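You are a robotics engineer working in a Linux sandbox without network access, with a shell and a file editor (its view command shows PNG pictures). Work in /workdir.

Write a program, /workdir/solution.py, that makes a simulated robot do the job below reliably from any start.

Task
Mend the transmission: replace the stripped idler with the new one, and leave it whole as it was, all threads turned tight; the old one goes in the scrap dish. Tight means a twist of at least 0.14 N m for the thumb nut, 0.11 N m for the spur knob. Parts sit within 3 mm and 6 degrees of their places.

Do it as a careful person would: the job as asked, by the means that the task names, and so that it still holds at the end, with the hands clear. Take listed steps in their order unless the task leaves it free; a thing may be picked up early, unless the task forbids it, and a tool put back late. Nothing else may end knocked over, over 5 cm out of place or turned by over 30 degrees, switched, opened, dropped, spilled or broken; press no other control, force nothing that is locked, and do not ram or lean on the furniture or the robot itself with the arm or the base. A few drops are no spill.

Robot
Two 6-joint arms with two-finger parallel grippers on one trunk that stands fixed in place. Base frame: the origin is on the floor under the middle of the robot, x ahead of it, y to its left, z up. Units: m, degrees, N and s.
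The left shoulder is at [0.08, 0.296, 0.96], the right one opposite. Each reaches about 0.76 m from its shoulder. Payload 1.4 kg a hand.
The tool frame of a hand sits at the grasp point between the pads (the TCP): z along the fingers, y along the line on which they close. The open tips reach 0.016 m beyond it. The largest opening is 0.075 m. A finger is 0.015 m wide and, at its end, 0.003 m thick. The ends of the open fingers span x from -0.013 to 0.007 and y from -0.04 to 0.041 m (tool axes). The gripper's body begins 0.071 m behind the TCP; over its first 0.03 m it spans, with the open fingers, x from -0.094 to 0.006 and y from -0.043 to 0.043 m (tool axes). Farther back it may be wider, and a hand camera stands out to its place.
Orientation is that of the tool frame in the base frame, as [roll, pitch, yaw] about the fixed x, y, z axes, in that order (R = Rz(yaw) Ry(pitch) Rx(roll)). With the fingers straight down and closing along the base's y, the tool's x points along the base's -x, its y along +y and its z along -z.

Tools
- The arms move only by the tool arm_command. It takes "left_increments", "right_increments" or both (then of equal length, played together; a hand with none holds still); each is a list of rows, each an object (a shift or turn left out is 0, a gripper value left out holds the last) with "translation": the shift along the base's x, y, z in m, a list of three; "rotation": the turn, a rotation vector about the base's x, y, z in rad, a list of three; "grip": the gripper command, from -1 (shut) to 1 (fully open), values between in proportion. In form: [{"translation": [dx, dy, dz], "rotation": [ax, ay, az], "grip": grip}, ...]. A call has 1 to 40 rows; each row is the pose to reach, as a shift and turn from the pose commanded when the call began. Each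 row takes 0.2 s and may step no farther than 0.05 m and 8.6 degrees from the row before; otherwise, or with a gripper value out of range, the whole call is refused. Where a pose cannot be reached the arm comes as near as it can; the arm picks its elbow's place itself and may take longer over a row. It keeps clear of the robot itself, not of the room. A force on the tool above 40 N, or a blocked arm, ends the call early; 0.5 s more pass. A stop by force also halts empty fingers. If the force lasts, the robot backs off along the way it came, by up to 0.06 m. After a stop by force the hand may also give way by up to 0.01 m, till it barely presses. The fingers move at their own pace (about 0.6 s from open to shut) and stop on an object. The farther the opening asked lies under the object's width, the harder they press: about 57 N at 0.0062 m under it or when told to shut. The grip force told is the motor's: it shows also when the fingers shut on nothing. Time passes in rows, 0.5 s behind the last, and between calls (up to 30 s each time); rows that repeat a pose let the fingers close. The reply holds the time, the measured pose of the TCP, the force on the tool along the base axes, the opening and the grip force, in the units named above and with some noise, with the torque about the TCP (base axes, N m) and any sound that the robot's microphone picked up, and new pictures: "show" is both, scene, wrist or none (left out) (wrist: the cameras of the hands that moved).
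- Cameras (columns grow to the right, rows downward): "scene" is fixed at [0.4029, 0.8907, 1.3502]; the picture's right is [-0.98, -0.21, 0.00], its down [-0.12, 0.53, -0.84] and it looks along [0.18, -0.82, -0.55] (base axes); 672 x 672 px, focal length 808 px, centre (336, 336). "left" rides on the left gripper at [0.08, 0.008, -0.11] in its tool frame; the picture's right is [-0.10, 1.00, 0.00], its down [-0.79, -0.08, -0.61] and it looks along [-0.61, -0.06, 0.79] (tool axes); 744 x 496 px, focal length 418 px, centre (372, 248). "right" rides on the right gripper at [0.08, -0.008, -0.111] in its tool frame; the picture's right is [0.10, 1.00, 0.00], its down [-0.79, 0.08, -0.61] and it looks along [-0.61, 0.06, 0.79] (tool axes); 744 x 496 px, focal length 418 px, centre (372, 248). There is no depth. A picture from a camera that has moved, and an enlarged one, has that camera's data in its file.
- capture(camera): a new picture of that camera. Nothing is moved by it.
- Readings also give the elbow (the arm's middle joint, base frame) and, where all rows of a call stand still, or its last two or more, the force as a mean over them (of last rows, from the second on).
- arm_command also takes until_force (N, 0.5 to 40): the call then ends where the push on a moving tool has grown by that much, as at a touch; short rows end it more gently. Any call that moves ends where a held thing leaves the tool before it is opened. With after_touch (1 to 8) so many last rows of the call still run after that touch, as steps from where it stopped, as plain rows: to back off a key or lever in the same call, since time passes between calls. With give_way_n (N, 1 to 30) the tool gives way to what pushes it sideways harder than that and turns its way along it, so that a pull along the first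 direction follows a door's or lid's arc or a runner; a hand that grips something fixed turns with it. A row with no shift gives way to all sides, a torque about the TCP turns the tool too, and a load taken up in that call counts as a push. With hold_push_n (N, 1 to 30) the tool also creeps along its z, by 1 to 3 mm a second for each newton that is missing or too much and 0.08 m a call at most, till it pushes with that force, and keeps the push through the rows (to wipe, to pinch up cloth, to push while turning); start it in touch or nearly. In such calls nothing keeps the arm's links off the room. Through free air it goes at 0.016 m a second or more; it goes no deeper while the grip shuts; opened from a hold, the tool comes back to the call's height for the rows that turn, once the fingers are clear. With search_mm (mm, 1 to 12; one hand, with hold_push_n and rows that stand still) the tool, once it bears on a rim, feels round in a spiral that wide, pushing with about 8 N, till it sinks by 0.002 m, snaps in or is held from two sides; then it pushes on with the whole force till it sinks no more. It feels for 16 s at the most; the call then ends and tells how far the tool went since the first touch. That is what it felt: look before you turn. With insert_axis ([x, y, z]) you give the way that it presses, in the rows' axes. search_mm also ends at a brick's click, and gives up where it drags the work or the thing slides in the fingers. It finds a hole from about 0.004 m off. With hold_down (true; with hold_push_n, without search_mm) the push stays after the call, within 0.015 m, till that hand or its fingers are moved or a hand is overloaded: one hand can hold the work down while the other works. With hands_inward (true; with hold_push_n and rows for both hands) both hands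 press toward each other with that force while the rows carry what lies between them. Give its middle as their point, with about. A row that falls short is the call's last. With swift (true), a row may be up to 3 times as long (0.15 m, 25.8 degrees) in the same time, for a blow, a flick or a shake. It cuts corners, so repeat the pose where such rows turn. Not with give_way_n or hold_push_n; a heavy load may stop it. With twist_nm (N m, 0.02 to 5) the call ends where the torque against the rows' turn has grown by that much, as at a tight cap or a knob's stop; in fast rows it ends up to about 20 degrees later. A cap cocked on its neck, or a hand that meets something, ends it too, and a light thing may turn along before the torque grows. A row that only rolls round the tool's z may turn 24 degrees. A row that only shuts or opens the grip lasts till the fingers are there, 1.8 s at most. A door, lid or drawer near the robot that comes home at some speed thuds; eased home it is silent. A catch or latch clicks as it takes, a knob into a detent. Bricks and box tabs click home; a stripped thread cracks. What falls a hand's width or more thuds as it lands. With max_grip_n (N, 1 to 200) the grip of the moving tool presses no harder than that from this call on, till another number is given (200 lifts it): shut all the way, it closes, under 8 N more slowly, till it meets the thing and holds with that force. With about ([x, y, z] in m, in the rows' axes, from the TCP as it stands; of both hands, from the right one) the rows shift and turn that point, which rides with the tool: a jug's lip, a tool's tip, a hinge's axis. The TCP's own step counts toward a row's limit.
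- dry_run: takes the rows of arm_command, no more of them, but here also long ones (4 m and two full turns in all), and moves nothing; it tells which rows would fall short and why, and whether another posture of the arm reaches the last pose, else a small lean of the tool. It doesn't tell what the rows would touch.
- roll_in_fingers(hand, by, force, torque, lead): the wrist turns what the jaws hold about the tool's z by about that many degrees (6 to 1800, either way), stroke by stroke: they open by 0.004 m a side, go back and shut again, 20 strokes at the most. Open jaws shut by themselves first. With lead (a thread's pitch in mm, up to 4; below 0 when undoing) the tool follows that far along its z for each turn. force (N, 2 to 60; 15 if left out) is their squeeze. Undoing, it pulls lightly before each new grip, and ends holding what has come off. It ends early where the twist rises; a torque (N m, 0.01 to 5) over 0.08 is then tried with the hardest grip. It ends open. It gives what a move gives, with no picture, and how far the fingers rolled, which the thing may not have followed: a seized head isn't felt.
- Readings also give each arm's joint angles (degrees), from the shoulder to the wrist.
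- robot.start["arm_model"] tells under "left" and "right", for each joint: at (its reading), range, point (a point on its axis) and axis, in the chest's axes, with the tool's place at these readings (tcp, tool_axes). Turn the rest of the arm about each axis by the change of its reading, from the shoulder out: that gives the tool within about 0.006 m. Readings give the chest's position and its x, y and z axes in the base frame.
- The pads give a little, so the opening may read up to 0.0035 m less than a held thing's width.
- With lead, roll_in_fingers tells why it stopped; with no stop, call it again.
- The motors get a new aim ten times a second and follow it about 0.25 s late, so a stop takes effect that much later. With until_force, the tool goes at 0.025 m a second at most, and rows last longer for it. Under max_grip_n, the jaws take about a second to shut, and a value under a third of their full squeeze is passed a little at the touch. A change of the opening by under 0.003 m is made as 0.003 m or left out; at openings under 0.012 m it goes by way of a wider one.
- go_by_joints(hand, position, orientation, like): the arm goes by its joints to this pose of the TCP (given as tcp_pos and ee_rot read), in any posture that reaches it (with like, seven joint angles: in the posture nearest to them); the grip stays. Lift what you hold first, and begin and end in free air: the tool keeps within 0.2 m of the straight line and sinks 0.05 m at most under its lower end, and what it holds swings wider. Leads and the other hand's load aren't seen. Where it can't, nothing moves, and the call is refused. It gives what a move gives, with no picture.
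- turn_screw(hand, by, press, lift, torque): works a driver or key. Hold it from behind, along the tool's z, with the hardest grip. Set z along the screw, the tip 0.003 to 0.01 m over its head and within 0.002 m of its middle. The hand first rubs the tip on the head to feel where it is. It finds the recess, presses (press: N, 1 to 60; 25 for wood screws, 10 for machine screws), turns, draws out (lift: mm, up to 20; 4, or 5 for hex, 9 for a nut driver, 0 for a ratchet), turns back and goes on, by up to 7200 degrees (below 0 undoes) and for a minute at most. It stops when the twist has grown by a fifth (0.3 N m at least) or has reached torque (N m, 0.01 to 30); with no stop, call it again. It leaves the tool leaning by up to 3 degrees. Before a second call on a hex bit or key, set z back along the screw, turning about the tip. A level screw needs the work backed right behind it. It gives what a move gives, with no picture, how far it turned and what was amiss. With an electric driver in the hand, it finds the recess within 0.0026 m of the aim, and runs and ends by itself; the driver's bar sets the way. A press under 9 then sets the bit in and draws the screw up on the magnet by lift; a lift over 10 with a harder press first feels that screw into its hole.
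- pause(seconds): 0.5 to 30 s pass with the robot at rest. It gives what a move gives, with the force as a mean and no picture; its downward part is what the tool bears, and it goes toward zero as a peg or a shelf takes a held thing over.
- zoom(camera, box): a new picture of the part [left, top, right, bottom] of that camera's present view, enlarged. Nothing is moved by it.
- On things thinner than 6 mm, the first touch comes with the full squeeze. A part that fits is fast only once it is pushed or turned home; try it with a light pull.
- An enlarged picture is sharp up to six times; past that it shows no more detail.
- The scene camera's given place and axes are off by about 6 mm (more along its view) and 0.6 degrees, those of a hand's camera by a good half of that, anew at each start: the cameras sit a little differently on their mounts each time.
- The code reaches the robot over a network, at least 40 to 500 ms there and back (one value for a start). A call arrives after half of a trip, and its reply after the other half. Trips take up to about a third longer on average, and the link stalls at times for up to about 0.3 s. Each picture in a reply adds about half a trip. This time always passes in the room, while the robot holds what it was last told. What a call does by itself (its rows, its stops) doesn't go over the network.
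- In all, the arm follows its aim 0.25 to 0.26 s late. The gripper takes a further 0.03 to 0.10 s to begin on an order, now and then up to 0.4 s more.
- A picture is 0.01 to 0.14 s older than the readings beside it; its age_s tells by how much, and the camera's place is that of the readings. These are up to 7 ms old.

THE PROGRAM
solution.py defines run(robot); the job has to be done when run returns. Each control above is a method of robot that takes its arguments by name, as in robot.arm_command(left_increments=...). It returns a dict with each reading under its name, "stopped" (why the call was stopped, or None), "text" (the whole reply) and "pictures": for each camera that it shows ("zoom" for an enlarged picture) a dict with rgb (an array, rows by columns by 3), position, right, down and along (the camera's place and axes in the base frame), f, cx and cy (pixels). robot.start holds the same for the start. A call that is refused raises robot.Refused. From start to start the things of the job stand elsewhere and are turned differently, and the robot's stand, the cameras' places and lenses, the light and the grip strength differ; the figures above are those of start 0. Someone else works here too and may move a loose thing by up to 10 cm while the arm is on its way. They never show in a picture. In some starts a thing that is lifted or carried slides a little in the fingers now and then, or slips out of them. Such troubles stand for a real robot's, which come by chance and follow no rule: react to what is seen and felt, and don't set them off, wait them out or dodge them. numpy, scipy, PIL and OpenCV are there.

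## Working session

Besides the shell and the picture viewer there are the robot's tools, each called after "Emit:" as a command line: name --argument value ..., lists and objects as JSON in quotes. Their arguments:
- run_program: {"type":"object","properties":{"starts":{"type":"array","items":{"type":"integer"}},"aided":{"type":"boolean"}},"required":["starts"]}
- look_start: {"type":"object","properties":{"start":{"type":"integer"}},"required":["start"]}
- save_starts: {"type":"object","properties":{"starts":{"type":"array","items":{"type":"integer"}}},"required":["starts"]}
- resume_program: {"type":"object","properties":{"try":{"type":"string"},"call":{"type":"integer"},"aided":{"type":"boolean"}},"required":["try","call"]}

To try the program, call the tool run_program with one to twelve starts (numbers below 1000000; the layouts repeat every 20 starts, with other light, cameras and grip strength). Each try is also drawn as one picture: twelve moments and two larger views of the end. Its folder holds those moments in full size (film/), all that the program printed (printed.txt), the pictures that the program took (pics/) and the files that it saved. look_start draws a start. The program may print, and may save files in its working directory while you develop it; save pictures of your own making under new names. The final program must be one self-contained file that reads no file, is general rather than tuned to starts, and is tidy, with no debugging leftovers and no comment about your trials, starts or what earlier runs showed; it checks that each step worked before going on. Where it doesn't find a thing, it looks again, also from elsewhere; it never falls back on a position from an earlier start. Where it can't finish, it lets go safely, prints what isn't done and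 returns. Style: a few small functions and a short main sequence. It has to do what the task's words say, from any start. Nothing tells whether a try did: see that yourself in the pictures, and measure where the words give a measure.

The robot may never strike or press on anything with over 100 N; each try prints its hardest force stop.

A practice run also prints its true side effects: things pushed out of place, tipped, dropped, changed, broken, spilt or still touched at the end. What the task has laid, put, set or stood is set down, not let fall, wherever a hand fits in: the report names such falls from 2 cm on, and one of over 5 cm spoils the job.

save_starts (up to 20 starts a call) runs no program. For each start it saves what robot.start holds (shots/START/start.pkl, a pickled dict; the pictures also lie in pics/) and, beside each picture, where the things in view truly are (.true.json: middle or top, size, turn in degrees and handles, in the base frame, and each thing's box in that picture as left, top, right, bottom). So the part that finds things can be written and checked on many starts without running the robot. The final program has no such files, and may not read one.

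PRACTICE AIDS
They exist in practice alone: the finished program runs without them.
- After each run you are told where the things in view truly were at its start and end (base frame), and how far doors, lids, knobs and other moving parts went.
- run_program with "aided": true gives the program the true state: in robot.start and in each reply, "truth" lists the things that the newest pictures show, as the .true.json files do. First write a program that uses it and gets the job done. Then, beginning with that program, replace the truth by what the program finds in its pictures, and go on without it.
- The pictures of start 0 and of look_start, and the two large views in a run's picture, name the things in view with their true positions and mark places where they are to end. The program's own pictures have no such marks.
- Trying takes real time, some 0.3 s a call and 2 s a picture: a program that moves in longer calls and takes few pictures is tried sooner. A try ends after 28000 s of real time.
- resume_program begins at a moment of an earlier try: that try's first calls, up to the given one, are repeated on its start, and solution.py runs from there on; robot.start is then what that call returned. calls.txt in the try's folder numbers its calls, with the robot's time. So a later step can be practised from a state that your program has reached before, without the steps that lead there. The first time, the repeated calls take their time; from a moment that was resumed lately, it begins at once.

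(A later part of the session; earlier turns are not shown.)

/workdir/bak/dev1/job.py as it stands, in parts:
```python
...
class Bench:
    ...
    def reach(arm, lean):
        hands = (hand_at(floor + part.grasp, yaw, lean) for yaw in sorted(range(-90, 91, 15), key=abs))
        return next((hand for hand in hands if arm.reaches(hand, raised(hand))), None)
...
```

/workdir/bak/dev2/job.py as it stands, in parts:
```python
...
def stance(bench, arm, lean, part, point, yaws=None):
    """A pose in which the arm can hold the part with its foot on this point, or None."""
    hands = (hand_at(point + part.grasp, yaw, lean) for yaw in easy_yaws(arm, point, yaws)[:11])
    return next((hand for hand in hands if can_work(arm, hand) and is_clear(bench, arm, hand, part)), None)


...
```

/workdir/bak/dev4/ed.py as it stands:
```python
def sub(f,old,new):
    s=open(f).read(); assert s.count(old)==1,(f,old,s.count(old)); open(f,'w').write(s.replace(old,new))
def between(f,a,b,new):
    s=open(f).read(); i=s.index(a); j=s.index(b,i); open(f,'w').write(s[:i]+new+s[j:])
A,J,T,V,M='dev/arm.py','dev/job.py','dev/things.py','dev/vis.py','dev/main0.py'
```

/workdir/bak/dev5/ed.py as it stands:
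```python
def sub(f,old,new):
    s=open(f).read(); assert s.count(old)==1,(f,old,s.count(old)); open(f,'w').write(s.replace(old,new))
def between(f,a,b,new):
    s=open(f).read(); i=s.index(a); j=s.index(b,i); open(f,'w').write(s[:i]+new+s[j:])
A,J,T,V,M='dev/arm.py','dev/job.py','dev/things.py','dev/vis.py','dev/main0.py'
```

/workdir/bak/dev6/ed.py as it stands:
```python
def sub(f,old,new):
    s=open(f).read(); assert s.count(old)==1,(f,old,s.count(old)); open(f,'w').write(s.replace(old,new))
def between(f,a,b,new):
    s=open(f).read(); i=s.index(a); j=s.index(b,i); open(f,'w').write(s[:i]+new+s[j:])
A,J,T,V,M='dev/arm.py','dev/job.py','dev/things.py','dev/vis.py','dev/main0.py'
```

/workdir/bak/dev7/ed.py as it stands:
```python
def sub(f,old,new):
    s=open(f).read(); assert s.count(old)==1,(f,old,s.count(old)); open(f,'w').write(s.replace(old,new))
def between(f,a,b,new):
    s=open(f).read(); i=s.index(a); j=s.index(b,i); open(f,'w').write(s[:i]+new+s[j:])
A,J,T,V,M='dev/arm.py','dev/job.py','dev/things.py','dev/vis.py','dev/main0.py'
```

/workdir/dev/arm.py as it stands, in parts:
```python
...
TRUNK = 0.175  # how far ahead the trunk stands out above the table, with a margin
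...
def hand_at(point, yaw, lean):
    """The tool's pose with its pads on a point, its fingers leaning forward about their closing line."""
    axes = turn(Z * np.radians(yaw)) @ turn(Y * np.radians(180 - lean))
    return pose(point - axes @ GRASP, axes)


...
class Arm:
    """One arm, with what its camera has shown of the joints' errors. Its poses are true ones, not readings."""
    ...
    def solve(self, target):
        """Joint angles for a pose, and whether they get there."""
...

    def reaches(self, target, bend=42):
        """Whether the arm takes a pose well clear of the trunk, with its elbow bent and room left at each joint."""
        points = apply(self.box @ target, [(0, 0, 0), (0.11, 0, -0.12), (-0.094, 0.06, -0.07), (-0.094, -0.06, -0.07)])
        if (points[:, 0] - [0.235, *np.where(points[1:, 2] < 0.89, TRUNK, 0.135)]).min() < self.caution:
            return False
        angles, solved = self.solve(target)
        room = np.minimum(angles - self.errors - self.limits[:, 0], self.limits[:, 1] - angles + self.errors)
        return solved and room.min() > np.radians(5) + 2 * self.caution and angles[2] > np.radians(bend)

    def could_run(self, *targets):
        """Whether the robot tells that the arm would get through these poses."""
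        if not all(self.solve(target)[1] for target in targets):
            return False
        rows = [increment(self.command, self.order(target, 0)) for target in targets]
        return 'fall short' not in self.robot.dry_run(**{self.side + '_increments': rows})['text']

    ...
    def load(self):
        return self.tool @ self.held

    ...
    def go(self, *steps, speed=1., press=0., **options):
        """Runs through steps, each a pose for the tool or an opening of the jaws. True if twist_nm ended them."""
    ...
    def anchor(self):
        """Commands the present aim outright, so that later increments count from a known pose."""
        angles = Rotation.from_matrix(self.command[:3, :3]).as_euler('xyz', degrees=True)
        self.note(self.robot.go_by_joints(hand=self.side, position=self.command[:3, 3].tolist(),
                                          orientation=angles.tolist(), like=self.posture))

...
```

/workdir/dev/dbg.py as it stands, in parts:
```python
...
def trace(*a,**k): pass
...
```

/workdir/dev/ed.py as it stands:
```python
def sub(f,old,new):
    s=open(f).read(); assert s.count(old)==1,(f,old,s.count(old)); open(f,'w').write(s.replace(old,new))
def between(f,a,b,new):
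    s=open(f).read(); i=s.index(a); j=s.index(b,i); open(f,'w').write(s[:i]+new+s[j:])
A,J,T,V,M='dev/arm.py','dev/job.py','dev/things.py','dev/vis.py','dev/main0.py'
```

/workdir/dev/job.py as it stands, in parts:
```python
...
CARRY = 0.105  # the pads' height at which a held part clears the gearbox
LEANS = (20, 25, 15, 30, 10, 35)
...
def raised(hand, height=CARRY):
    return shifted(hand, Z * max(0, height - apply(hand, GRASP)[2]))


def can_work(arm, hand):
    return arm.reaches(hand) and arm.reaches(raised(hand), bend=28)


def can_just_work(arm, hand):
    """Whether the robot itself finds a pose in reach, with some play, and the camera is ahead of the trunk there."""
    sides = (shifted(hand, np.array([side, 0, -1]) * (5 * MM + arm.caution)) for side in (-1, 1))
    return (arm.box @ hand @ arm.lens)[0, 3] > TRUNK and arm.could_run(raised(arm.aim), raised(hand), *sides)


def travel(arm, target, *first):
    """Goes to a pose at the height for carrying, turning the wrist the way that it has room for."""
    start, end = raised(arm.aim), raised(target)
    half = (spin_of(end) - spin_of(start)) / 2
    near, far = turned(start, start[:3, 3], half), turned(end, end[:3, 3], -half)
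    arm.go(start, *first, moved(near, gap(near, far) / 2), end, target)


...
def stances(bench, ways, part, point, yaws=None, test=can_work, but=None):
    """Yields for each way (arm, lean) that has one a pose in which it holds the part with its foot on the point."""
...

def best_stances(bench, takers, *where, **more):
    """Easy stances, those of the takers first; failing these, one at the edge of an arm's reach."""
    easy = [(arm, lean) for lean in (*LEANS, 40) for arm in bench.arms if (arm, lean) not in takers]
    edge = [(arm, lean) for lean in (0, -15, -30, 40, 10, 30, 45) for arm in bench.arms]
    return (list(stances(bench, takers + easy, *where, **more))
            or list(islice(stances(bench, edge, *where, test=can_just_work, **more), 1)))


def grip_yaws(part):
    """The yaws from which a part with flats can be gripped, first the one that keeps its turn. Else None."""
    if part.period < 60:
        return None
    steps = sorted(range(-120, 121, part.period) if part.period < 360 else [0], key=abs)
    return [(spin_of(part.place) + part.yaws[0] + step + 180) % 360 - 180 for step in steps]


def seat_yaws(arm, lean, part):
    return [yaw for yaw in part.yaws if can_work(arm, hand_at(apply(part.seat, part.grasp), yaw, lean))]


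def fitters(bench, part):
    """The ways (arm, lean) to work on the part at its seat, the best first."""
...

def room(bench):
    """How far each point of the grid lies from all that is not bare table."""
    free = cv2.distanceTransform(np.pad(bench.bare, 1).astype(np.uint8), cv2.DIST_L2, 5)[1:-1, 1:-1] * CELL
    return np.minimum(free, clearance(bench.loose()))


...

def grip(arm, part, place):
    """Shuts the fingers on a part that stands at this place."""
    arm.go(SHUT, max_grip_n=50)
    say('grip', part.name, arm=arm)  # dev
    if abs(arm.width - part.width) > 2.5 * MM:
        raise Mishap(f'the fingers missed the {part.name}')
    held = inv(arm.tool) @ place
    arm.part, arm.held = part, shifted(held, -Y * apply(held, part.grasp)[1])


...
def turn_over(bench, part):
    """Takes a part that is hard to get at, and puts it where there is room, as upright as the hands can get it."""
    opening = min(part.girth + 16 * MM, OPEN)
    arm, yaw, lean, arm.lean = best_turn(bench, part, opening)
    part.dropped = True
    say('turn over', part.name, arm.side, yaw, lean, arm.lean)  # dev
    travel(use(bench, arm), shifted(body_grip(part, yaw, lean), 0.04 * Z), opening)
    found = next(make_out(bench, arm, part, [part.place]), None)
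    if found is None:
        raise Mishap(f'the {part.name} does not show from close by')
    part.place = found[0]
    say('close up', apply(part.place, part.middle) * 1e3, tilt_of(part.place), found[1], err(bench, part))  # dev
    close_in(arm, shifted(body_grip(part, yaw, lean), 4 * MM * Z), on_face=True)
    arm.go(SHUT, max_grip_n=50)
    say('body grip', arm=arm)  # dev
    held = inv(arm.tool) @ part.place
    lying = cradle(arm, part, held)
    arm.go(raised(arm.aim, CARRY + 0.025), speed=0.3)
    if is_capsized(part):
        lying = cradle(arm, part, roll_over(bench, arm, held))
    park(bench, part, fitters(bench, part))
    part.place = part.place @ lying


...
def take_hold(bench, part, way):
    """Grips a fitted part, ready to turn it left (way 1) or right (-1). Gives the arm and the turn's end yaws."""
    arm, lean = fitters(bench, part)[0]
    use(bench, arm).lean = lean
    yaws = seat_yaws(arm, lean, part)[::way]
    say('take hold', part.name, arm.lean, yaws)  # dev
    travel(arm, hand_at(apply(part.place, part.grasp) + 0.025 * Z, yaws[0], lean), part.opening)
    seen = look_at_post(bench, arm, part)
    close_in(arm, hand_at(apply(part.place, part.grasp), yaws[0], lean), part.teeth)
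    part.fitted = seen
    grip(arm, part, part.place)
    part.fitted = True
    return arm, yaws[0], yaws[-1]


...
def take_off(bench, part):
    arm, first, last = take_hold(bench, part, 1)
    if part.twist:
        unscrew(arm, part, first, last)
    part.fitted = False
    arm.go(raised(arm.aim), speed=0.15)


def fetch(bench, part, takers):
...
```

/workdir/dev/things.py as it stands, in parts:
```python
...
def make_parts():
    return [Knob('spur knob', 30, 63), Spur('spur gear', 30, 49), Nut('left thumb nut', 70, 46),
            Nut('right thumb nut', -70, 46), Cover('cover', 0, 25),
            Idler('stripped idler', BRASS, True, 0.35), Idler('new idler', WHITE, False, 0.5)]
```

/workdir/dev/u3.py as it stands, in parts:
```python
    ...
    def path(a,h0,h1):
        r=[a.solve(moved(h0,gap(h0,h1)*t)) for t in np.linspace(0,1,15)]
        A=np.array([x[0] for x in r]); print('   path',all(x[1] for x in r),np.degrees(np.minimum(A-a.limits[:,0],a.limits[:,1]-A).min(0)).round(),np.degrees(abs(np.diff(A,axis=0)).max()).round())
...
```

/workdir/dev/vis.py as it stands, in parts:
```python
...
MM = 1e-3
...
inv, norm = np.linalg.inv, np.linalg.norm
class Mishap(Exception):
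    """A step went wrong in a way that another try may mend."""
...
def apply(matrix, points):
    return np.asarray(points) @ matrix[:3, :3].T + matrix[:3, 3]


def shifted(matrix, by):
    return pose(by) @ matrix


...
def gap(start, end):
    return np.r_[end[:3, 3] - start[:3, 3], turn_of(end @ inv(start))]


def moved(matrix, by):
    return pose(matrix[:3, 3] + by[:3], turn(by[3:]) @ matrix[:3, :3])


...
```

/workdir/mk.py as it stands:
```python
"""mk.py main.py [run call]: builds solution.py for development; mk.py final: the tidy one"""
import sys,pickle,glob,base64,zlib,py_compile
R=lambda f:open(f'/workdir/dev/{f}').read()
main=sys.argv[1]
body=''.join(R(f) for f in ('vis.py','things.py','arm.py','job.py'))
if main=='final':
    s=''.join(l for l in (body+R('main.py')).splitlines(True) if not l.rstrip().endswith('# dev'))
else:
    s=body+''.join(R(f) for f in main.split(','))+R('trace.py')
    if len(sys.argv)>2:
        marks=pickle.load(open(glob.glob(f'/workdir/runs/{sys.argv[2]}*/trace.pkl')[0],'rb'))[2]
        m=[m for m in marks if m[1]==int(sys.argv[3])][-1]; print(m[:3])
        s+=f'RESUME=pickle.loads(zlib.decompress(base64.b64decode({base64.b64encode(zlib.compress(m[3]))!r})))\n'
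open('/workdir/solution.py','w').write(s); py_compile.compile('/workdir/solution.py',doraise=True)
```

```bash
cd /workdir; grep -h "out of reach" runs/*/log.txt | cut -c1-220 | sort | uniq | head -30; cat > dev/u7.py <<'E'
import pickle,glob,sys,numpy as np
np.set_printoptions(precision=1,suppress=True,linewidth=200)
for d in sys.argv[1:]:
    try: TR,log,marks=pickle.load(open(d+'/trace.pkl','rb'))
    except Exception: continue
    st=pickle.loads(marks[-1][3]); a=st['arms'][0]
    e=np.array([(o['left_joint angles'][3],np.linalg.norm(o['left_wrist_force']),n) for n,name,k,o in log if 'left_tcp_pos' in o])
    r=np.array([(o['right_joint angles'][3],np.linalg.norm(o['right_wrist_force']),n) for n,name,k,o in log if 'left_tcp_pos' in o])
    i=e[:,0].argmin()
    print(d,'box',a['box'][:2,3]*1e3,'errors',np.degrees(a['errors']),'min elbow',e[i],'n<36:',(e[:,0]<36).sum(),'n<42:',(e[:,0]<42).sum(),'Fmax',e[:,1].max().round(),'right min',r[:,0].min())
E
python3 dev/u7.py runs/058_* runs/060_* runs/057_start140 runs/04[0-2]_*
```

```text
Trouble: the cover is out of reach
Trouble: the new idler is out of reach
Trouble: the seat of the cover is out of reach
[142] text: left hand out of reach, approached as far as the arm can: row 6 (row 6: joint 4 at its end (1 is at the shoulder); short by 0.011 m and 8.0 degrees)
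[148] text: left hand out of reach, approached as far as the arm can: row 2 (row 2: joint 4 at its end (1 is at the shoulder); short by 0.008 m and 5.0 degrees)
[154] text: left hand out of reach, approached as far as the arm can: row 2 (row 2: joint 4 at its end (1 is at the shoulder); short by 0.006 m and 3.0 degrees)
[159] text: left hand out of reach, approached as far as the arm can: row 1 (row 1: the arm would meet the robot's body; short by 0.008 m and 0.0 degrees)
[180] text: left hand out of reach, approached as far as the arm can: row 1 (row 1: the arm would meet the robot's body; short by 0.004 m and 0.0 degrees)
[239] text: left hand out of reach, approached as far as the arm can: row 12 (row 12: the arm would meet the robot's body; short by 0.015 m and 0.0 degrees)
[303] text: right hand out of reach, approached as far as the arm can: row 5 (row 5: joint 4 at its end (1 is at the shoulder); short by 0.009 m and 6.0 degrees)
[309] text: right hand out of reach, approached as far as the arm can: row 2 (row 2: joint 4 at its end (1 is at the shoulder); short by 0.005 m and 4.0 degrees)
[340] MISHAP the scrap dish is out of reach | l t677 pads [  29.9 -213.9  137.8] lag [-2.6  0.3  2.3] 0.3 F [ 7.9 -5.7  0.7] Tz 0.08 w 69.5 sq 0.0
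[348] MISHAP the scrap dish is out of reach | r t688 pads [  51.9 -319.2  162.9] lag [2.3 0.3 4.5] 0.4 F [-8.1 -3.  -3.5] Tz 0.02 w 75.0 sq 0.1
[355] MISHAP the scrap dish is out of reach | r t692 pads [  39.1 -308.8  151.7] lag [-1.  -2.4 -6.5] 0.3 F [ 0.2 -0.6 -0.8] Tz 0.07 w 75.0 sq 0.0
[385] text: left hand out of reach, approached as far as the arm can: row 7 (row 7: joint 6 at its end (1 is at the shoulder); short by 0.01 m and 6.0 degrees)
[386] MISHAP the cover is out of reach | l t822 pads [-121.   265.5  171.7] lag [-0.3 -0.5 -2.2] 0.1 F [ 1.1 -0.4 -0.8] Tz 0.00 w 69.6 sq 0.1
[387] text: right hand out of reach, approached as far as the arm can: row 2 (row 2: the arm can't take that pose from this posture; short by 0.006 m and 0.0 degrees)
[456] MISHAP the new idler is out of reach | l t830 pads [ -71.  -113.6  142.4] lag [ 4.4  0.4 -2. ] -0.3 F [ 1.4 -0.2  0.7] Tz -0.02 w 21.6 sq 0.0
[502] MISHAP the cover is out of reach | l t988 pads [-94.  144.1 174.4] lag [-0.9 -3.6 -0.4] -0.6 F [-0.6 -0.2 -1. ] Tz 0.00 w 20.1 sq 0.1
[512] MISHAP the cover is out of reach | l t999 pads [-90.8 119.8 174.5] lag [-0.8  1.5 -0.4] 0.2 F [-0.5  0.5  0.7] Tz 0.03 w 32.0 sq 0.0
[856] text: left hand out of reach, approached as far as the arm can: row 1 (row 1: the arm can't take that pose from this posture; short by 0.0 m and 5.0 degrees)
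[860] text: left hand out of reach, approached as far as the arm can: row 1 (row 1: joint 4 at its end (1 is at the shoulder); short by 0.058 m and 0.0 degrees)
[864] text: left hand out of reach, approached as far as the arm can: row 3 (row 3: joint 4 at its end (1 is at the shoulder); short by 0.007 m and 0.0 degrees)
[868] text: left hand out of reach, approached as far as the arm can: row 4 (row 4: joint 4 at its end (1 is at the shoulder); short by 0.006 m and 0.0 degrees)
[873] MISHAP the seat of the cover is out of reach | l t1331 pads [-15.9  -3.8 103.4] lag [-1.8 -0.1 -1.6] -0.1 F [-3.  -0.5 -1. ] Tz 0.00 w 68.1 sq 0.0
[878] MISHAP the seat of the cover is out of reach | l t1333 pads [-15.5  -3.4 104. ] lag [-1.4  0.3 -1. ] -0.1 F [-1.2 -0.1  0.1] Tz 0.00 w 75.0 sq 0.1
runs/058_start140 box [564.9 149.5] errors [ 5.   1.7 -1.5 -3.2 -1.6 -2.5] min elbow [ 27.8   3.2 374. ] n<36: 15 n<42: 77 Fmax 15.0 right min 46.2
runs/058_start141 box [428.3 109.6] errors [-1.2 -0.2  1.1 -4.5  0.4  0. ] min elbow [ 72.5   8.  290. ] n<36: 0 n<42: 0 Fmax 21.0 right min 69.0
runs/058_start142 box [528.8 120.2] errors [-1.7  0.2  0.5 -3.3  1.  -4.1] min elbow [ 30.6   5.1 302. ] n<36: 1 n<42: 9 Fmax 14.0 right min 56.0
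runs/058_start143 box [518.  198.4] errors [ 0.3  0.9  0.1 -2.6 -0.6 -2.8] min elbow [ 64.4   2.5 287. ] n<36: 0 n<42: 0 Fmax 16.0 right min 43.1
runs/058_start60 box [564.7 151. ] errors [ 4.9  1.4 -0.9 -3.5 -1.6 -2.2] min elbow [ 26.4   3.9 340. ] n<36: 10 n<42: 49 Fmax 13.0 right min 45.5
runs/060_start156 box [490.1 194. ] errors [ 1.  -0.2  1.2  3.4  0.7  1.6] min elbow [ 36.9   9.1 332. ] n<36: 0 n<42: 13 Fmax 16.0 right min 40.6
runs/057_start140 box [571.  178.7] errors [ 1.7  1.6  1.  -2.9 -1.4 -1.9] min elbow [ 22.1   6.8 863. ] n<36: 33 n<42: 120 Fmax 26.0 right min 43.7
runs/040_start60 box [567.  172.6] errors [ 2.6  1.2 -0.8 -3.2 -2.  -2.4] min elbow [ 28.9   8.8 442. ] n<36: 3 n<42: 11 Fmax 15.0 right min 45.8
runs/040_start61 box [432.2 112.1] errors [-1.7  0.6 -0.3 -4.1 -0.   0.2] min elbow [ 42.4   9.1 377. ] n<36: 0 n<42: 0 Fmax 18.0 right min 69.5
runs/040_start62 box [529.5 123.6] errors [-2.1  0.7 -0.2 -2.8  0.5 -4.1] min elbow [60.6  8.1 27. ] n<36: 0 n<42: 0 Fmax 11.0 right min 68.6
runs/040_start63 box [519.3 201.6] errors [-0.1  0.2  0.6 -2.8 -0.6 -2.5] min elbow [ 38.1   9.3 402. ] n<36: 0 n<42: 1 Fmax 16.0 right min 45.1
runs/040_start64 box [391.7 100.9] errors [ 0.9 -0.8  1.4  2.7  1.2 -1.3] min elbow [ 71.1   2.7 397. ] n<36: 0 n<42: 0 Fmax 19.0 right min 14.9
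runs/040_start65 box [447.6 246.8] errors [ 0.7 -0.   0.2  2.9  0.4  0.9] min elbow [ 73.1   2.9 326. ] n<36: 0 n<42: 0 Fmax 18.0 right min 59.6
runs/040_start66 box [414.2 101.4] errors [-1.   0.1  0.8 -1.5 -2.3  1.5] min elbow [ 54.7   3.5 320. ] n<36: 0 n<42: 0 Fmax 19.0 right min 63.8
runs/040_start67 box [354.8 152.9] errors [ 0.5 -0.6  1.4 -0.4  1.2  0.2] min elbow [ 59.1   2.8 335. ] n<36: 0 n<42: 0 Fmax 23.0 right min 61.4
runs/040_start68 box [422.4 205.7] errors [-0.8 -0.5  1.  -3.7 -0.5 -0.1] min elbow [ 87.6   2.7 363. ] n<36: 0 n<42: 0 Fmax 21.0 right min 61.1
runs/040_start69 box [407.9 196.6] errors [-0.9  0.5  0.4 -0.4 -3.8 -0.2] min elbow [ 80.2   4.5 376. ] n<36: 0 n<42: 0 Fmax 21.0 right min 52.7
runs/040_start70 box [510.7  55.7] errors [-0.3  1.9 -1.5  1.1  1.2 -1.5] min elbow [ 39.5  11.4 368. ] n<36: 0 n<42: 5 Fmax 22.0 right min 48.9
runs/040_start71 box [571.4 152.4] errors [ 0.2  0.5  0.4 -3.3  0.  -3.2] min elbow [ 30.8  11.2 413. ] n<36: 2 n<42: 10 Fmax 17.0 right min 45.0
runs/041_start60 box [570.3 175.5] errors [ 2.   0.8 -0.  -3.8 -1.7 -1.8] min elbow [ 29.2   3.5 412. ] n<36: 7 n<42: 88 Fmax 16.0 right min 52.7
runs/041_start61 box [432.4 113.9] errors [-2.1  0.5 -0.2 -3.4  0.3 -0.2] min elbow [ 40.6   3.8 501. ] n<36: 0 n<42: 1 Fmax 18.0 right min 68.2
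runs/041_start70 box [511.3  58.5] errors [-0.8  0.8 -0.5  1.3  1.5 -1.7] min elbow [ 39.    8.3 356. ] n<36: 0 n<42: 4 Fmax 14.0 right min 48.8
runs/041_start71 box [569.4 146.9] errors [ 0.7  0.4  0.5 -3.2 -0.2 -3.5] min elbow [ 28.3   0.3 463. ] n<36: 5 n<42: 28 Fmax 16.0 right min 45.7
runs/041_start72 box [387.9 213.5] errors [-1.3  0.   0.3  5.2  0.4 -4.2] min elbow [ 57.8  11.4 589. ] n<36: 0 n<42: 0 Fmax 21.0 right min 51.9
runs/041_start73 box [519.2  58.2] errors [ 0.1  0.6 -0.2 -1.2  2.2  0.1] min elbow [ 44.    1.4 280. ] n<36: 0 n<42: 0 Fmax 14.0 right min 52.2
runs/041_start74 box [513.1 184.9] errors [ 1.5  0.3 -0.3 -1.2 -1.1  4.6] min elbow [ 58.4   3.5 211. ] n<36: 0 n<42: 0 Fmax 17.0 right min 49.7
runs/041_start75 box [412.6 240.7] errors [ 0.3 -0.1  0.5 -1.2 -2.3  2.4] min elbow [100.5   1.  461. ] n<36: 0 n<42: 0 Fmax 20.0 right min 39.9
runs/041_start76 box [488.4 195.1] errors [0.9 0.1 0.8 4.2 0.4 1.7] min elbow [ 41.6   8.1 454. ] n<36: 0 n<42: 3 Fmax 21.0 right min 45.4
runs/041_start77 box [398.6 156.8] errors [-0.5 -0.2  0.5  2.7 -0.4 -0.3] min elbow [ 43.3   3.6 523. ] n<36: 0 n<42: 0 Fmax 26.0 right min 49.3
runs/041_start78 box [464.8 193.1] errors [ 1.2  0.3 -1.4 -0.4 -0.5  0.6] min elbow [ 44.2  13.  206. ] n<36: 0 n<42: 0 Fmax 13.0 right min 49.4
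runs/041_start79 box [345.7 152. ] errors [ 0.8 -0.5  0.6  2.7  0.8 -2.5] min elbow [ 68.4   2.4 453. ] n<36: 0 n<42: 0 Fmax 18.0 right min 49.1
runs/042_start61 box [432.8 114.4] errors [-2.   0.2  0.6 -4.3  0.1 -0.2] min elbow [ 73.7   2.9 485. ] n<36: 0 n<42: 0 Fmax 15.0 right min 109.5
```

```bash
cd /workdir; cat > solution.py <<'E'
def show(r): print(r['t'], r['left_tcp_pos'], r['left_ee_rot'], r['left_joint angles'], r['left_wrist_force'], r['stopped'], [l for l in r['text'].split('\n') if 'reach' in l])
def run(robot):
    show(robot.start)
    show(robot.pause(seconds=1)); show(robot.pause(seconds=1))
    show(robot.arm_command(left_increments=[{'translation':[-0.0046*k,0.002*k,0]} for k in range(1,6)]))
    show(robot.pause(seconds=1))
E
```

```text
(no output)
```

Emit:
resume_program --try "059_start156" --call 365

```text
start 156: the program ran to its end; ended at 841 s after 4 calls; force stops 0; side effects: idler gear is still touched; picture: runs/065_start156/film.png
truly, at the start (base frame, m): idler middle [0.637, 0.087, 0.749], turned -51.0 degrees; transmission cover middle [0.51, 0.202, 0.775], turned -90.0 degrees; spur gear middle [0.51, 0.232, 0.796], turned -90.0 degrees; thumb nut middle [0.51, 0.272, 0.793], turned -90.0 degrees; thumb nut middle [0.51, 0.132, 0.793], turned -90.0 degrees; spur knob middle [0.51, 0.232, 0.81], turned -90.0 degrees; gear scrap top [0.422, -0.015, 0.744], turned -148.0 degrees; scrap dish middle [0.422, -0.015, 0.752], turned -148.0 degrees
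truly, at the end (base frame, m): top gear middle [0.51, 0.232, 0.78], turned -90.0 degrees; output gear middle [0.51, 0.173, 0.771], turned -90.0 degrees; idler middle [0.58, 0.11, 0.771], turned -51.0 degrees; transmission cover middle [0.406, 0.416, 0.75], turned 15.0 degrees; spur gear middle [0.406, 0.19, 0.747], turned -45.0 degrees; thumb nut middle [0.389, 0.296, 0.747], turned -3.0 degrees; thumb nut middle [0.36, 0.252, 0.747], turned -135.0 degrees; spur knob middle [0.404, 0.254, 0.747], turned -134.0 degrees; stripped idler middle [0.424, -0.019, 0.753], turned -33.0 degrees; gear scrap top [0.422, -0.015, 0.744], turned -148.0 degrees; scrap dish middle [0.422, -0.015, 0.752], turned -148.0 degrees; leaflet middle [0.805, 0.149, 0.873], turned -97.0 degrees
833.0 [0.6126, 0.0866, 0.8142] [178.7, 27.4, 177.6] [22.7, 75.1, 0.0, 24.0, 55.5, 100.4, 18.2] [-35.2, 15.0, -7.4] None ['left hand out of reach, approached as far as the arm can: row 2 (row 2: the arm is stretched; short by 0.008 m and 0.0 degrees)']
835.4 [0.5955, 0.0932, 0.7899] [177.1, 23.1, 176.8] [22.7, 74.6, 0.0, 29.4, 55.0, 100.3, 18.2] [-17.4, 7.1, -3.7] None []
837.2 [0.5955, 0.0932, 0.79] [177.1, 23.1, 176.8] [22.7, 74.6, 0.0, 29.4, 55.0, 100.3, 18.2] [-17.5, 6.9, -3.0] None []
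839.2 [0.5789, 0.0994, 0.8017] [177.7, 24.6, 177.0] [22.8, 62.3, 0.0, 51.2, 43.8, 100.3, 18.2] [12.9, -5.4, -2.0] None []
841.2 [0.5802, 0.0995, 0.8005] [177.7, 24.7, 177.0] [22.7, 62.7, 0.0, 50.8, 43.8, 100.3, 18.2] [10.0, -4.6, -1.2] None []
```

```bash
cd /workdir; cat > dev/u8.py <<'E'
import pickle,sys,numpy as np
src=''.join(open('/workdir/dev/'+f).read() for f in ('vis.py','things.py','arm.py','job.py'))
exec(''.join(l for l in src.splitlines(True) if not l.rstrip().endswith('# dev')))
np.set_printoptions(precision=0,suppress=True,linewidth=200)
for d in sys.argv[1:]:
    TR,log,marks=pickle.load(open(d+'/trace.pkl','rb'))
    for m in (marks[5],marks[-1]):
        st=pickle.loads(m[3]); a=Arm.__new__(Arm); vars(a).update(st['arms'][0])
        print(d,m[0],a.box[:2,3]*1e3,np.degrees(a.errors))
        class B: left=a
        for p in make_parts()[:6]:
            out=[]
            for lean in LEANS:
                ys=seat_yaws(a,lean,p)
                e=[np.degrees(a.solve(raised(hand_at(apply(p.seat,p.grasp),y,lean)))[0][2]) for y in (ys or p.yaws)]
                out.append(f'{lean}:{len(ys)}[{min(e):.0f}-{max(e):.0f}]')
            print('  ',p.name[:10].ljust(10),*out,'->',fitters(B,p)[0][1])
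E
python3 dev/u8.py runs/058_start140 runs/041_start71 runs/040_start70 runs/057_start140; grep -h -E "^\[(37[0-9]|33[0-9]|34[0-2])\]" runs/058_start140/log.txt | cut -c1-150 | head -30
```

```text
runs/058_start140 holding spur knob [572. 190.] [ 0.  1.  0. -4. -2. -2.]
   spur knob  20:9[43-62] 25:9[49-73] 15:9[36-48] 30:9[54-82] 10:0[21-23] 35:9[58-90] -> 20
   spur gear  20:1[51-51] 25:1[59-59] 15:1[41-41] 30:1[66-66] 10:0[23-23] 35:1[72-72] -> 20
   left thumb 20:9[43-64] 25:9[48-75] 15:9[37-51] 30:9[51-84] 10:0[29-30] 35:9[54-92] -> 20
   right thum 20:7[36-49] 25:9[35-63] 15:0[5-28] 30:9[44-74] 10:0[2-5] 35:10[34-83] -> 25
   cover      20:0[27-27] 25:1[31-31] 15:0[18-18] 30:1[34-34] 10:0[14-14] 35:1[36-36] -> 25
   stripped i 20:1[32-32] 25:1[36-36] 15:0[25-25] 30:1[39-39] 10:0[14-14] 35:1[42-42] -> 20
runs/058_start140 over cover [565. 149.] [ 5.  2. -2. -3. -2. -3.]
   spur knob  20:9[39-60] 25:9[46-71] 15:8[37-45] 30:9[51-81] 10:0[14-14] 35:9[55-89] -> 20
   spur gear  20:1[48-48] 25:1[57-57] 15:1[37-37] 30:1[64-64] 10:0[14-14] 35:1[70-70] -> 20
   left thumb 20:9[39-62] 25:9[44-73] 15:9[32-48] 30:9[48-82] 10:0[18-21] 35:9[51-90] -> 20
   right thum 20:7[32-47] 25:9[31-61] 15:0[4-20] 30:9[42-72] 10:0[2-4] 35:9[49-82] -> 25
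   cover      20:0[14-14] 25:0[24-24] 15:0[14-14] 30:0[28-28] 10:0[19-19] 35:1[31-31] -> 35
   stripped i 20:0[25-25] 25:1[31-31] 15:0[14-14] 30:1[35-35] 10:0[16-16] 35:1[37-37] -> 25
runs/041_start71 holding spur knob [571. 150.] [ 0.  1.  1. -4. -0. -3.]
   spur knob  20:9[41-59] 25:9[49-70] 15:7[37-44] 30:10[37-80] 10:0[14-14] 35:10[39-88] -> 20
   spur gear  20:1[49-49] 25:1[59-59] 15:1[37-37] 30:1[67-67] 10:0[14-14] 35:1[73-73] -> 20
   left thumb 20:10[33-63] 25:10[36-73] 15:9[37-49] 30:10[37-83] 10:0[25-26] 35:10[38-91] -> 20
   right thum 20:4[31-36] 25:6[43-54] 15:0[2-7] 30:8[43-66] 10:0[2-7] 35:8[52-76] -> 30
   cover      20:0[14-14] 25:0[28-28] 15:0[10-10] 30:1[34-34] 10:0[26-26] 35:1[39-39] -> 30
   stripped i 20:0[25-25] 25:1[34-34] 15:0[14-14] 30:1[40-40] 10:0[24-24] 35:1[44-44] -> 25
runs/041_start71 over spur knob [569. 147.] [ 1.  0.  0. -3. -0. -3.]
   spur knob  20:9[41-59] 25:9[49-70] 15:7[36-43] 30:10[36-80] 10:0[13-14] 35:10[39-88] -> 20
   spur gear  20:1[49-49] 25:1[59-59] 15:1[36-36] 30:1[66-66] 10:0[14-14] 35:1[73-73] -> 20
   left thumb 20:10[33-62] 25:10[35-73] 15:9[37-49] 30:10[37-82] 10:0[23-25] 35:10[38-91] -> 20
   right thum 20:4[31-35] 25:6[43-54] 15:0[2-7] 30:8[43-66] 10:0[2-6] 35:8[52-76] -> 30
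   cover      20:0[14-14] 25:0[27-27] 15:0[9-9] 30:1[34-34] 10:0[27-27] 35:1[38-38] -> 30
   stripped i 20:0[24-24] 25:1[34-34] 15:0[14-14] 30:1[40-40] 10:0[24-24] 35:1[44-44] -> 25
runs/040_start70 holding spur knob [513.  62.] [-1.  1.  0.  0.  2. -1.]
   spur knob  20:10[55-72] 25:10[59-81] 15:10[51-61] 30:10[62-90] 10:10[46-47] 35:10[65-97] -> 20
   spur gear  20:1[68-68] 25:1[76-76] 15:1[58-58] 30:1[84-84] 10:1[47-47] 35:1[90-90] -> 20
   left thumb 20:10[65-78] 25:10[69-87] 15:10[61-69] 30:10[72-95] 10:10[57-57] 35:10[74-102] -> 20
   right thum 20:5[33-42] 25:8[35-58] 15:0[4-31] 30:8[46-69] 10:0[2-38] 35:9[39-79] -> 25
   cover      20:1[51-51] 25:1[58-58] 15:1[44-44] 30:1[63-63] 10:1[33-33] 35:1[68-68] -> 20
   stripped i 20:1[55-55] 25:1[61-61] 15:1[47-47] 30:1[66-66] 10:1[37-37] 35:1[71-71] -> 20
runs/040_start70 recovered [511.  56.] [-0.  2. -2.  1.  1. -1.]
   spur knob  20:10[54-71] 25:10[58-80] 15:10[50-60] 30:10[61-89] 10:10[45-45] 35:10[64-97] -> 20
   spur gear  20:1[67-67] 25:1[75-75] 15:1[57-57] 30:1[83-83] 10:1[45-45] 35:1[90-90] -> 20
   left thumb 20:10[64-78] 25:10[68-86] 15:10[60-68] 30:10[71-94] 10:10[56-56] 35:10[73-101] -> 20
   right thum 20:5[30-40] 25:8[32-57] 15:0[4-34] 30:8[45-68] 10:0[2-39] 35:9[38-78] -> 25
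   cover      20:1[50-50] 25:1[57-57] 15:1[42-42] 30:1[62-62] 10:1[31-31] 35:1[67-67] -> 20
   stripped i 20:1[53-53] 25:1[60-60] 15:1[46-46] 30:1[65-65] 10:1[35-35] 35:1[70-70] -> 20
runs/057_start140 holding spur knob [573. 190.] [ 0.  2. -0. -4. -1. -2.]
   spur knob  20:9[43-62] 25:9[49-73] 15:9[35-48] 30:9[54-82] 10:0[19-21] 35:9[58-90] -> 20
   spur gear  20:1[51-51] 25:1[59-59] 15:1[40-40] 30:1[66-66] 10:0[20-20] 35:1[72-72] -> 20
   left thumb 20:9[43-64] 25:9[48-74] 15:9[37-51] 30:9[51-83] 10:0[28-29] 35:9[55-92] -> 20
   right thum 20:7[34-48] 25:9[33-62] 15:0[4-30] 30:9[42-73] 10:0[2-5] 35:10[33-82] -> 25
   cover      20:0[26-26] 25:1[31-31] 15:0[14-14] 30:1[34-34] 10:0[14-14] 35:1[36-36] -> 25
   stripped i 20:1[31-31] 25:1[36-36] 15:0[23-23] 30:1[39-39] 10:0[14-14] 35:1[42-42] -> 20
runs/057_start140 recovered [571. 179.] [ 2.  2.  1. -3. -1. -2.]
   spur knob  20:9[42-61] 25:9[48-72] 15:8[39-47] 30:9[53-81] 10:0[14-15] 35:9[57-90] -> 20
   spur gear  20:1[50-50] 25:1[58-58] 15:1[39-39] 30:1[65-65] 10:0[14-14] 35:1[71-71] -> 20
   left thumb 20:9[42-63] 25:9[46-74] 15:9[36-50] 30:9[50-83] 10:0[25-27] 35:9[53-91] -> 20
   right thum 20:7[33-48] 25:9[32-62] 15:0[4-19] 30:9[42-73] 10:0[2-4] 35:9[49-82] -> 25
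[330] grip right thumb nut | l t681 pads [  1.7 -69.6  61.8] lag [ 2.4 -0.   3.8] -0.1 F [ 2.7 -0.9  2.2] Tz 0.00 w 18.4 sq 45.1
[335] grip right thumb nut | l t693 pads [  1.6 -69.5  60.7] lag [2.7 1.1 3.4] -0.1 F [ 3.7 -0.9  1. ] Tz 0.01 w 18.4 sq 44.2
[339] grip right thumb nut | l t704 pads [  1.8 -69.4  62.4] lag [ 2.4 -0.9  2.7] 0.1 F [ 2.4 -1.1  0.8] Tz 0.03 w 18.4 sq 44.5
[373] grip cover | l t756 pads [-0.1 -0.1 36.8] lag [ 0.8 -0.3  3.7] 0.1 F [2.8 0.  2. ] Tz -0.03 w 54.4 sq 44.9
[374] == holding cover
[376] #34 n3 f418 share 0.86 d [0.9 0.7 1.2] [ 0.8  0.4 -0.3]
[376] in hand cover [ 0.7  0.5  0.9  0.7  0.4 -0.3] err [-1.3  4.2  0.7] yaw 14.0 tilt 1
[377] park cover [-15. 215.   0.] 15.0 104.9Traceback (most recent call last):
  File "/workdir/dev/u8.py", line 17, in <module>
    print('  ',p.name[:10].ljust(10),*out,'->',fitters(B,p)[0][1])
                                               ~~~~~~~^^^^^
  File "<string>", line 900, in fitters
Mishap: the seat of the cover is out of reach
```

```bash
cd /workdir; cat > dev/u9.py <<'E'
import pickle,sys,numpy as np
src=''.join(open('/workdir/dev/'+f).read() for f in ('vis.py','things.py','arm.py','job.py'))
exec(''.join(l for l in src.splitlines(True) if not l.rstrip().endswith('# dev')))
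np.set_printoptions(precision=0,suppress=True,linewidth=200)
for d in sys.argv[1:]:
    TR,log,marks=pickle.load(open(d+'/trace.pkl','rb'))
    for m in (marks[5],marks[-1]):
        st=pickle.loads(m[3]); a=Arm.__new__(Arm); vars(a).update(st['arms'][0])
        print(d,m[0],a.box[:2,3]*1e3,np.degrees(a.errors),'caution',a.caution)
        for p in make_parts()[4:6]:
            out=[]
            for lean in (20,25,30,35,40):
                h=hand_at(apply(p.seat,p.grasp),p.yaws[0],lean)
                out.append(f'{lean}:'+str(np.array([np.degrees(a.solve(raised(h,z))[0][2]) for z in (0,0.075,0.105)])))
            print('  ',p.name[:10].ljust(10),*out)
    for lean in (20,30,40,45):
        print('table',lean,*[f"{x}:{np.array([np.degrees(a.solve(raised(inv(a.box)@hand_at(np.array([x,0.1,0.7575]),-20,lean),z))[0][2]) for z in (0,0.048,0.105)])}" for x in (0.6,0.62,0.64,0.66,0.68,0.7)])
E
python3 dev/u9.py runs/058_start140 runs/041_start71 runs/057_start140
```

```text
runs/058_start140 holding spur knob [572. 190.] [ 0.  1.  0. -4. -2. -2.] caution 0.0
   cover      20:[42. 36. 27.] 25:[44. 39. 31.] 30:[46. 41. 34.] 35:[46. 42. 36.] 40:[46. 42. 37.]
   stripped i 20:[45. 40. 32.] 25:[47. 43. 36.] 30:[49. 45. 39.] 35:[50. 47. 42.] 40:[51. 48. 43.]
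runs/058_start140 over cover [565. 149.] [ 5.  2. -2. -3. -2. -3.] caution 0.0
   cover      20:[39. 32. 14.] 25:[41. 35. 24.] 30:[42. 37. 28.] 35:[43. 38. 31.] 40:[43. 39. 32.]
   stripped i 20:[41. 36. 25.] 25:[44. 39. 31.] 30:[46. 42. 35.] 35:[48. 44. 37.] 40:[48. 45. 39.]
table 20 0.6:[26. 20.  6.] 0.62:[5. 7. 2.] 0.64:[5. 2. 2.] 0.66:[3. 2. 2.] 0.68:[2. 2. 2.] 0.7:[2. 2. 2.]
table 30 0.6:[63. 62. 56.] 0.62:[52. 50. 42.] 0.64:[35. 33. 14.] 0.66:[23. 25.  2.] 0.68:[9. 3. 2.] 0.7:[4. 2. 2.]
table 40 0.6:[82. 81. 78.] 0.62:[74. 73. 69.] 0.64:[65. 64. 60.] 0.66:[54. 53. 48.] 0.68:[39. 38. 27.] 0.7:[19. 21.  6.]
table 45 0.6:[89. 89. 86.] 0.62:[82. 81. 78.] 0.64:[74. 74. 70.] 0.66:[65. 64. 61.] 0.68:[54. 53. 49.] 0.7:[39. 38. 30.]
runs/041_start71 holding spur knob [571. 150.] [ 0.  1.  1. -4. -0. -3.] caution 0.0
   cover      20:[38. 31. 14.] 25:[42. 37. 28.] 30:[46. 41. 34.] 35:[48. 44. 39.] 40:[50. 47. 42.]
   stripped i 20:[41. 35. 25.] 25:[46. 41. 34.] 30:[50. 46. 40.] 35:[53. 49. 44.] 40:[55. 52. 48.]
runs/041_start71 over spur knob [569. 147.] [ 1.  0.  0. -3. -0. -3.] caution 0.0
   cover      20:[38. 30. 14.] 25:[43. 37. 27.] 30:[46. 41. 34.] 35:[49. 44. 38.] 40:[50. 47. 42.]
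   stripped i 20:[41. 35. 24.] 25:[46. 41. 34.] 30:[50. 46. 40.] 35:[53. 49. 44.] 40:[55. 52. 48.]
table 20 0.6:[26. 18.  5.] 0.62:[6. 2. 2.] 0.64:[2. 2. 2.] 0.66:[2. 2. 2.] 0.68:[2. 2. 2.] 0.7:[2. 2. 2.]
table 30 0.6:[63. 62. 55.] 0.62:[52. 50. 42.] 0.64:[35. 32. 14.] 0.66:[23.  4.  2.] 0.68:[4. 2. 2.] 0.7:[2. 2. 2.]
table 40 0.6:[82. 81. 77.] 0.62:[74. 73. 69.] 0.64:[65. 64. 59.] 0.66:[54. 53. 47.] 0.68:[39. 37. 26.] 0.7:[20. 21.  6.]
table 45 0.6:[89. 88. 85.] 0.62:[82. 81. 78.] 0.64:[74. 73. 70.] 0.66:[65. 64. 60.] 0.68:[54. 53. 49.] 0.7:[39. 38. 29.]
runs/057_start140 holding spur knob [573. 190.] [ 0.  2. -0. -4. -1. -2.] caution 0.0
   cover      20:[42. 36. 26.] 25:[44. 39. 31.] 30:[45. 41. 34.] 35:[46. 42. 36.] 40:[46. 43. 37.]
   stripped i 20:[44. 39. 31.] 25:[47. 42. 36.] 30:[49. 45. 39.] 35:[50. 47. 42.] 40:[51. 48. 44.]
runs/057_start140 recovered [571. 179.] [ 2.  2.  1. -3. -1. -2.] caution 0.032
   cover      20:[41. 34. 23.] 25:[43. 37. 29.] 30:[45. 39. 32.] 35:[45. 41. 34.] 40:[46. 41. 35.]
   stripped i 20:[43. 38. 29.] 25:[46. 41. 34.] 30:[48. 44. 38.] 35:[50. 46. 40.] 40:[50. 47. 42.]
table 20 0.6:[26. 20.  6.] 0.62:[5. 7. 2.] 0.64:[5. 2. 2.] 0.66:[3. 2. 2.] 0.68:[2. 2. 2.] 0.7:[2. 2. 2.]
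table 30 0.6:[63. 62. 56.] 0.62:[52. 50. 43.] 0.64:[35. 33. 14.] 0.66:[23. 25.  2.] 0.68:[9. 3. 2.] 0.7:[4. 2. 2.]
table 40 0.6:[82. 81. 78.] 0.62:[74. 73. 69.] 0.64:[65. 64. 60.] 0.66:[54. 53. 48.] 0.68:[39. 38. 27.] 0.7:[19. 21.  6.]
table 45 0.6:[89. 89. 86.] 0.62:[82. 81. 79.] 0.64:[74. 74. 70.] 0.66:[65. 64. 61.] 0.68:[54. 53. 49.] 0.7:[39. 38. 30.]
```

```bash
cd /workdir; cat > /tmp/e.py <<'E'
import sys; sys.path.insert(0,'dev')
from ed import *
sub(A,'''    def reaches(self, target, bend=42):
''','''    def bend(self, target):
        """The elbow's angle in a pose; the arm is straight at about 14 degrees."""
        return np.degrees(self.solve(target)[0][2])

    def reaches(self, target, bend=42):
''')
sub(J,'''def can_work(arm, hand):
    return arm.reaches(hand) and arm.reaches(raised(hand), bend=28)
''','''def unstretched(arm, hand):
    """The pose, drawn toward the shoulder as far as it takes to keep the elbow bent: a straight arm swings and jams."""
    inward = (apply(inv(arm.box), arm.points[0]) - hand[:3, 3]) * (1, 1, 0)
    nearer = (shifted(hand, by * inward / norm(inward)) for by in np.arange(0, 0.05, 2 * MM))
    return next((near for near in nearer if arm.bend(near) > 38), hand)


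def lift(arm, height=CARRY, speed=0.15):
    arm.go(unstretched(arm, raised(arm.aim, height)), speed=speed)


def can_work(arm, hand, bend=42):
    return arm.reaches(hand, bend) and arm.reaches(raised(hand), bend - 14)
''')
sub(J,'''    return (arm.box @ hand @ arm.lens)[0, 3] > TRUNK and arm.could_run(raised(arm.aim), raised(hand), *sides)
''','''    start = unstretched(arm, raised(arm.aim))
    return (arm.box @ hand @ arm.lens)[0, 3] > TRUNK and arm.could_run(start, raised(hand), *sides)
''')
sub(J,'''    arm.go(start, *first, moved(near, gap(near, far) / 2), end, target)
''','''    start, *onward = (unstretched(arm, hand) for hand in (start, moved(near, gap(near, far) / 2), end, target))
    arm.go(start, *first, *onward)
''')
between(J,'def best_stances(','def grip_yaws(','''def best_stances(bench, takers, *where, **more):
    """Easy stances, first those of the takers and with a well bent elbow; failing these, one at the edge of reach."""
    easy = [(arm, lean) for lean in (*LEANS, 40) for arm in bench.arms if (arm, lean) not in takers]
    edge = [(arm, lean) for lean in (0, -15, -30, 40, 10, 30, 45) for arm in bench.arms]
    found = stances(bench, takers + easy, *where, **more)
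    return (sorted(found, key=lambda stance: (stance[:2] not in takers, stance[0].bend(stance[2]) < 50))
            or list(islice(stances(bench, edge, *where, test=can_just_work, **more), 1)))


''')
between(J,'def seat_yaws(','def room(','''def seat_yaws(arm, lean, part, bend=42):
    return [yaw for yaw in part.yaws if can_work(arm, hand_at(apply(part.seat, part.grasp), yaw, lean), bend)]


def fitters(bench, part):
    """The ways (arm, lean) to work on the part at its seat, the best first."""
    for bend in (42, 40, 38, 36):
        counts = {lean: min(len(seat_yaws(bench.left, lean, part, bend)), 8) for lean in LEANS}
        if any(counts.values()):
            return [(bench.left, lean) for lean in sorted(LEANS, key=lambda lean: -counts[lean])
                    if counts[lean] > 0.6 * max(counts.values())]
    raise Mishap(f'the seat of the {part.name} is out of reach')


''')
sub(J,"    yaws = seat_yaws(arm, lean, part)[::way]\n","    yaws = (seat_yaws(arm, lean, part) or part.yaws)[::way]\n")
sub(J,"""    grip(arm, part, place)
    arm.go(shifted(arm.aim, 0.03 * Z))
""","""    grip(arm, part, place)
    arm.go(unstretched(arm, shifted(arm.aim, 0.03 * Z)))
""")
sub(J,"    arm.go(raised(arm.aim, CARRY + 0.025), speed=0.3)\n","    lift(arm, CARRY + 0.025, speed=0.3)\n")
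sub(J,"""    part.fitted = False
    arm.go(raised(arm.aim), speed=0.15)
""","""    part.fitted = False
    arm.go(raised(arm.aim, part.post + part.grasp[2] + 0.01), speed=0.15)
    lift(arm)
""")
sub(J,"""    arm.go(raised(arm.aim), speed=0.15)
    arm.anchor()
""","""    lift(arm)
    arm.anchor()
""")
E
python3 /tmp/e.py; grep -n "==" runs/060_start156/log.txt | tr '\n' ' '; cat > dev/x19.py <<'E'

def best_stances(bench, takers, *where, **more):
    """the most stretched stance, and a little beyond"""
    test = lambda arm, hand: can_work(arm, hand, 36) or arm.reaches(hand, 36)
    found = list(stances(bench, takers or [(a, l) for l in LEANS for a in bench.arms], *where, test=test, **more))
    say('stances', [(s[1], round(s[0].bend(s[2]))) for s in found])
    return sorted(found, key=lambda s: s[0].bend(s[2]))
def plan(bench, _plan=plan):
    return _plan(bench)[:11]
E
```

```text
1:[0] == step 0 3:[3] == step 1 11:[18] == step 2 16:[21] == step 3 20:[23] == step 4 43:[86] == holding spur knob 49:[99] == step 5 57:[109] == holding spur gear 64:[122] == step 6 88:[182] == holding left thumb nut 94:[196] == step 7 117:[258] == holding right thumb nut 123:[271] == step 8 131:[283] == holding cover 137:[296] == step 9 147:[308] == holding stripped idler 154:[323] == step 10 160:[340] == holding new idler 165:[352] == over new idler 177:[364] == step 11 182:[375] == holding cover 189:[384] == over cover 201:[396] == step 12 214:[408] == holding left thumb nut 219:[414] == over left thumb nut 280:[509] == step 13 285:[518] == holding right thumb nut 290:[526] == over right thumb nut 350:[617] == step 14 356:[627] == holding spur gear 362:[642] == over spur gear 379:[659] == step 15 384:[669] == holding spur knob 389:[680] == over spur knob Traceback (most recent call last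):
  File "/tmp/e.py", line 72, in <module>
    sub(J,"""    arm.go(raised(arm.aim), speed=0.15)
    ~~~^^^^^^^^^^^^^^^^^^^^^^^^^^^^^^^^^^^^^^^^^^^^^
        arm.anchor()
        ^^^^^^^^^^^^
    ""","""    lift(arm)
    ^^^^^^^^^^^^^^^^^^^^
        arm.anchor()
        ^^^^^^^^^^^^
    """)
    ^^^^
  File "/workdir/dev/ed.py", line 2, in sub
    s=open(f).read(); assert s.count(old)==1,(f,old,s.count(old)); open(f,'w').write(s.replace(old,new))
                             ^^^^^^^^^^^^^^^
AssertionError: ('dev/job.py', '    arm.go(raised(arm.aim), speed=0.15)\n    arm.anchor()\n', 0)
```

```bash
cd /workdir; python3 - <<'E'
import sys; sys.path.insert(0,'dev')
from ed import *
sub('dev/main.py',"""    arm.go(raised(arm.aim), speed=0.15)
    arm.anchor()
""","""    lift(arm)
    arm.anchor()
""")
E
grep -n "raised(" dev/job.py dev/main.py; python3 mk.py main.py,x19.py 060_start156 323
```

```text
dev/job.py:36:def raised(hand, height=CARRY):
dev/job.py:48:    arm.go(unstretched(arm, raised(arm.aim, height)), speed=speed)
dev/job.py:52:    return arm.reaches(hand, bend) and arm.reaches(raised(hand), bend - 14)
dev/job.py:58:    start = unstretched(arm, raised(arm.aim))
dev/job.py:59:    return (arm.box @ hand @ arm.lens)[0, 3] > TRUNK and arm.could_run(start, raised(hand), *sides)
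dev/job.py:64:    start, end = raised(arm.aim), raised(target)
dev/job.py:533:    return raised(hand_at(apply(part.place, part.middle), yaw, lean), 10 * MM)
dev/job.py:735:    arm.go(raised(arm.aim, part.post + part.grasp[2] + 0.01), speed=0.15)
('step 10', 323, 10)
```

Emit:
resume_program --try "060_start156" --call 323 --aided true

```text
start 156: the program ran to its end; ended at 843 s after 43 calls; force stops 0; side effects: none; picture: runs/066_start156/film.png
truly, at the start (base frame, m): idler middle [0.637, 0.087, 0.749], turned -51.0 degrees; transmission cover middle [0.51, 0.202, 0.775], turned -90.0 degrees; spur gear middle [0.51, 0.232, 0.796], turned -90.0 degrees; thumb nut middle [0.51, 0.272, 0.793], turned -90.0 degrees; thumb nut middle [0.51, 0.132, 0.793], turned -90.0 degrees; spur knob middle [0.51, 0.232, 0.81], turned -90.0 degrees; gear scrap top [0.422, -0.015, 0.744], turned -148.0 degrees; scrap dish middle [0.422, -0.015, 0.752], turned -148.0 degrees
truly, at the end (base frame, m): top gear middle [0.51, 0.232, 0.78], turned -90.0 degrees; output gear middle [0.51, 0.173, 0.771], turned -90.0 degrees; idler middle [0.51, 0.209, 0.771], turned -138.0 degrees; transmission cover middle [0.375, 0.403, 0.75], turned 15.0 degrees; spur gear middle [0.406, 0.19, 0.747], turned -46.0 degrees; thumb nut middle [0.421, 0.297, 0.747], turned -6.0 degrees; thumb nut middle [0.359, 0.253, 0.747], turned -135.0 degrees; spur knob middle [0.404, 0.253, 0.747], turned -134.0 degrees; stripped idler middle [0.424, -0.02, 0.753], turned -33.0 degrees; gear scrap top [0.423, -0.015, 0.744], turned -148.0 degrees
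```

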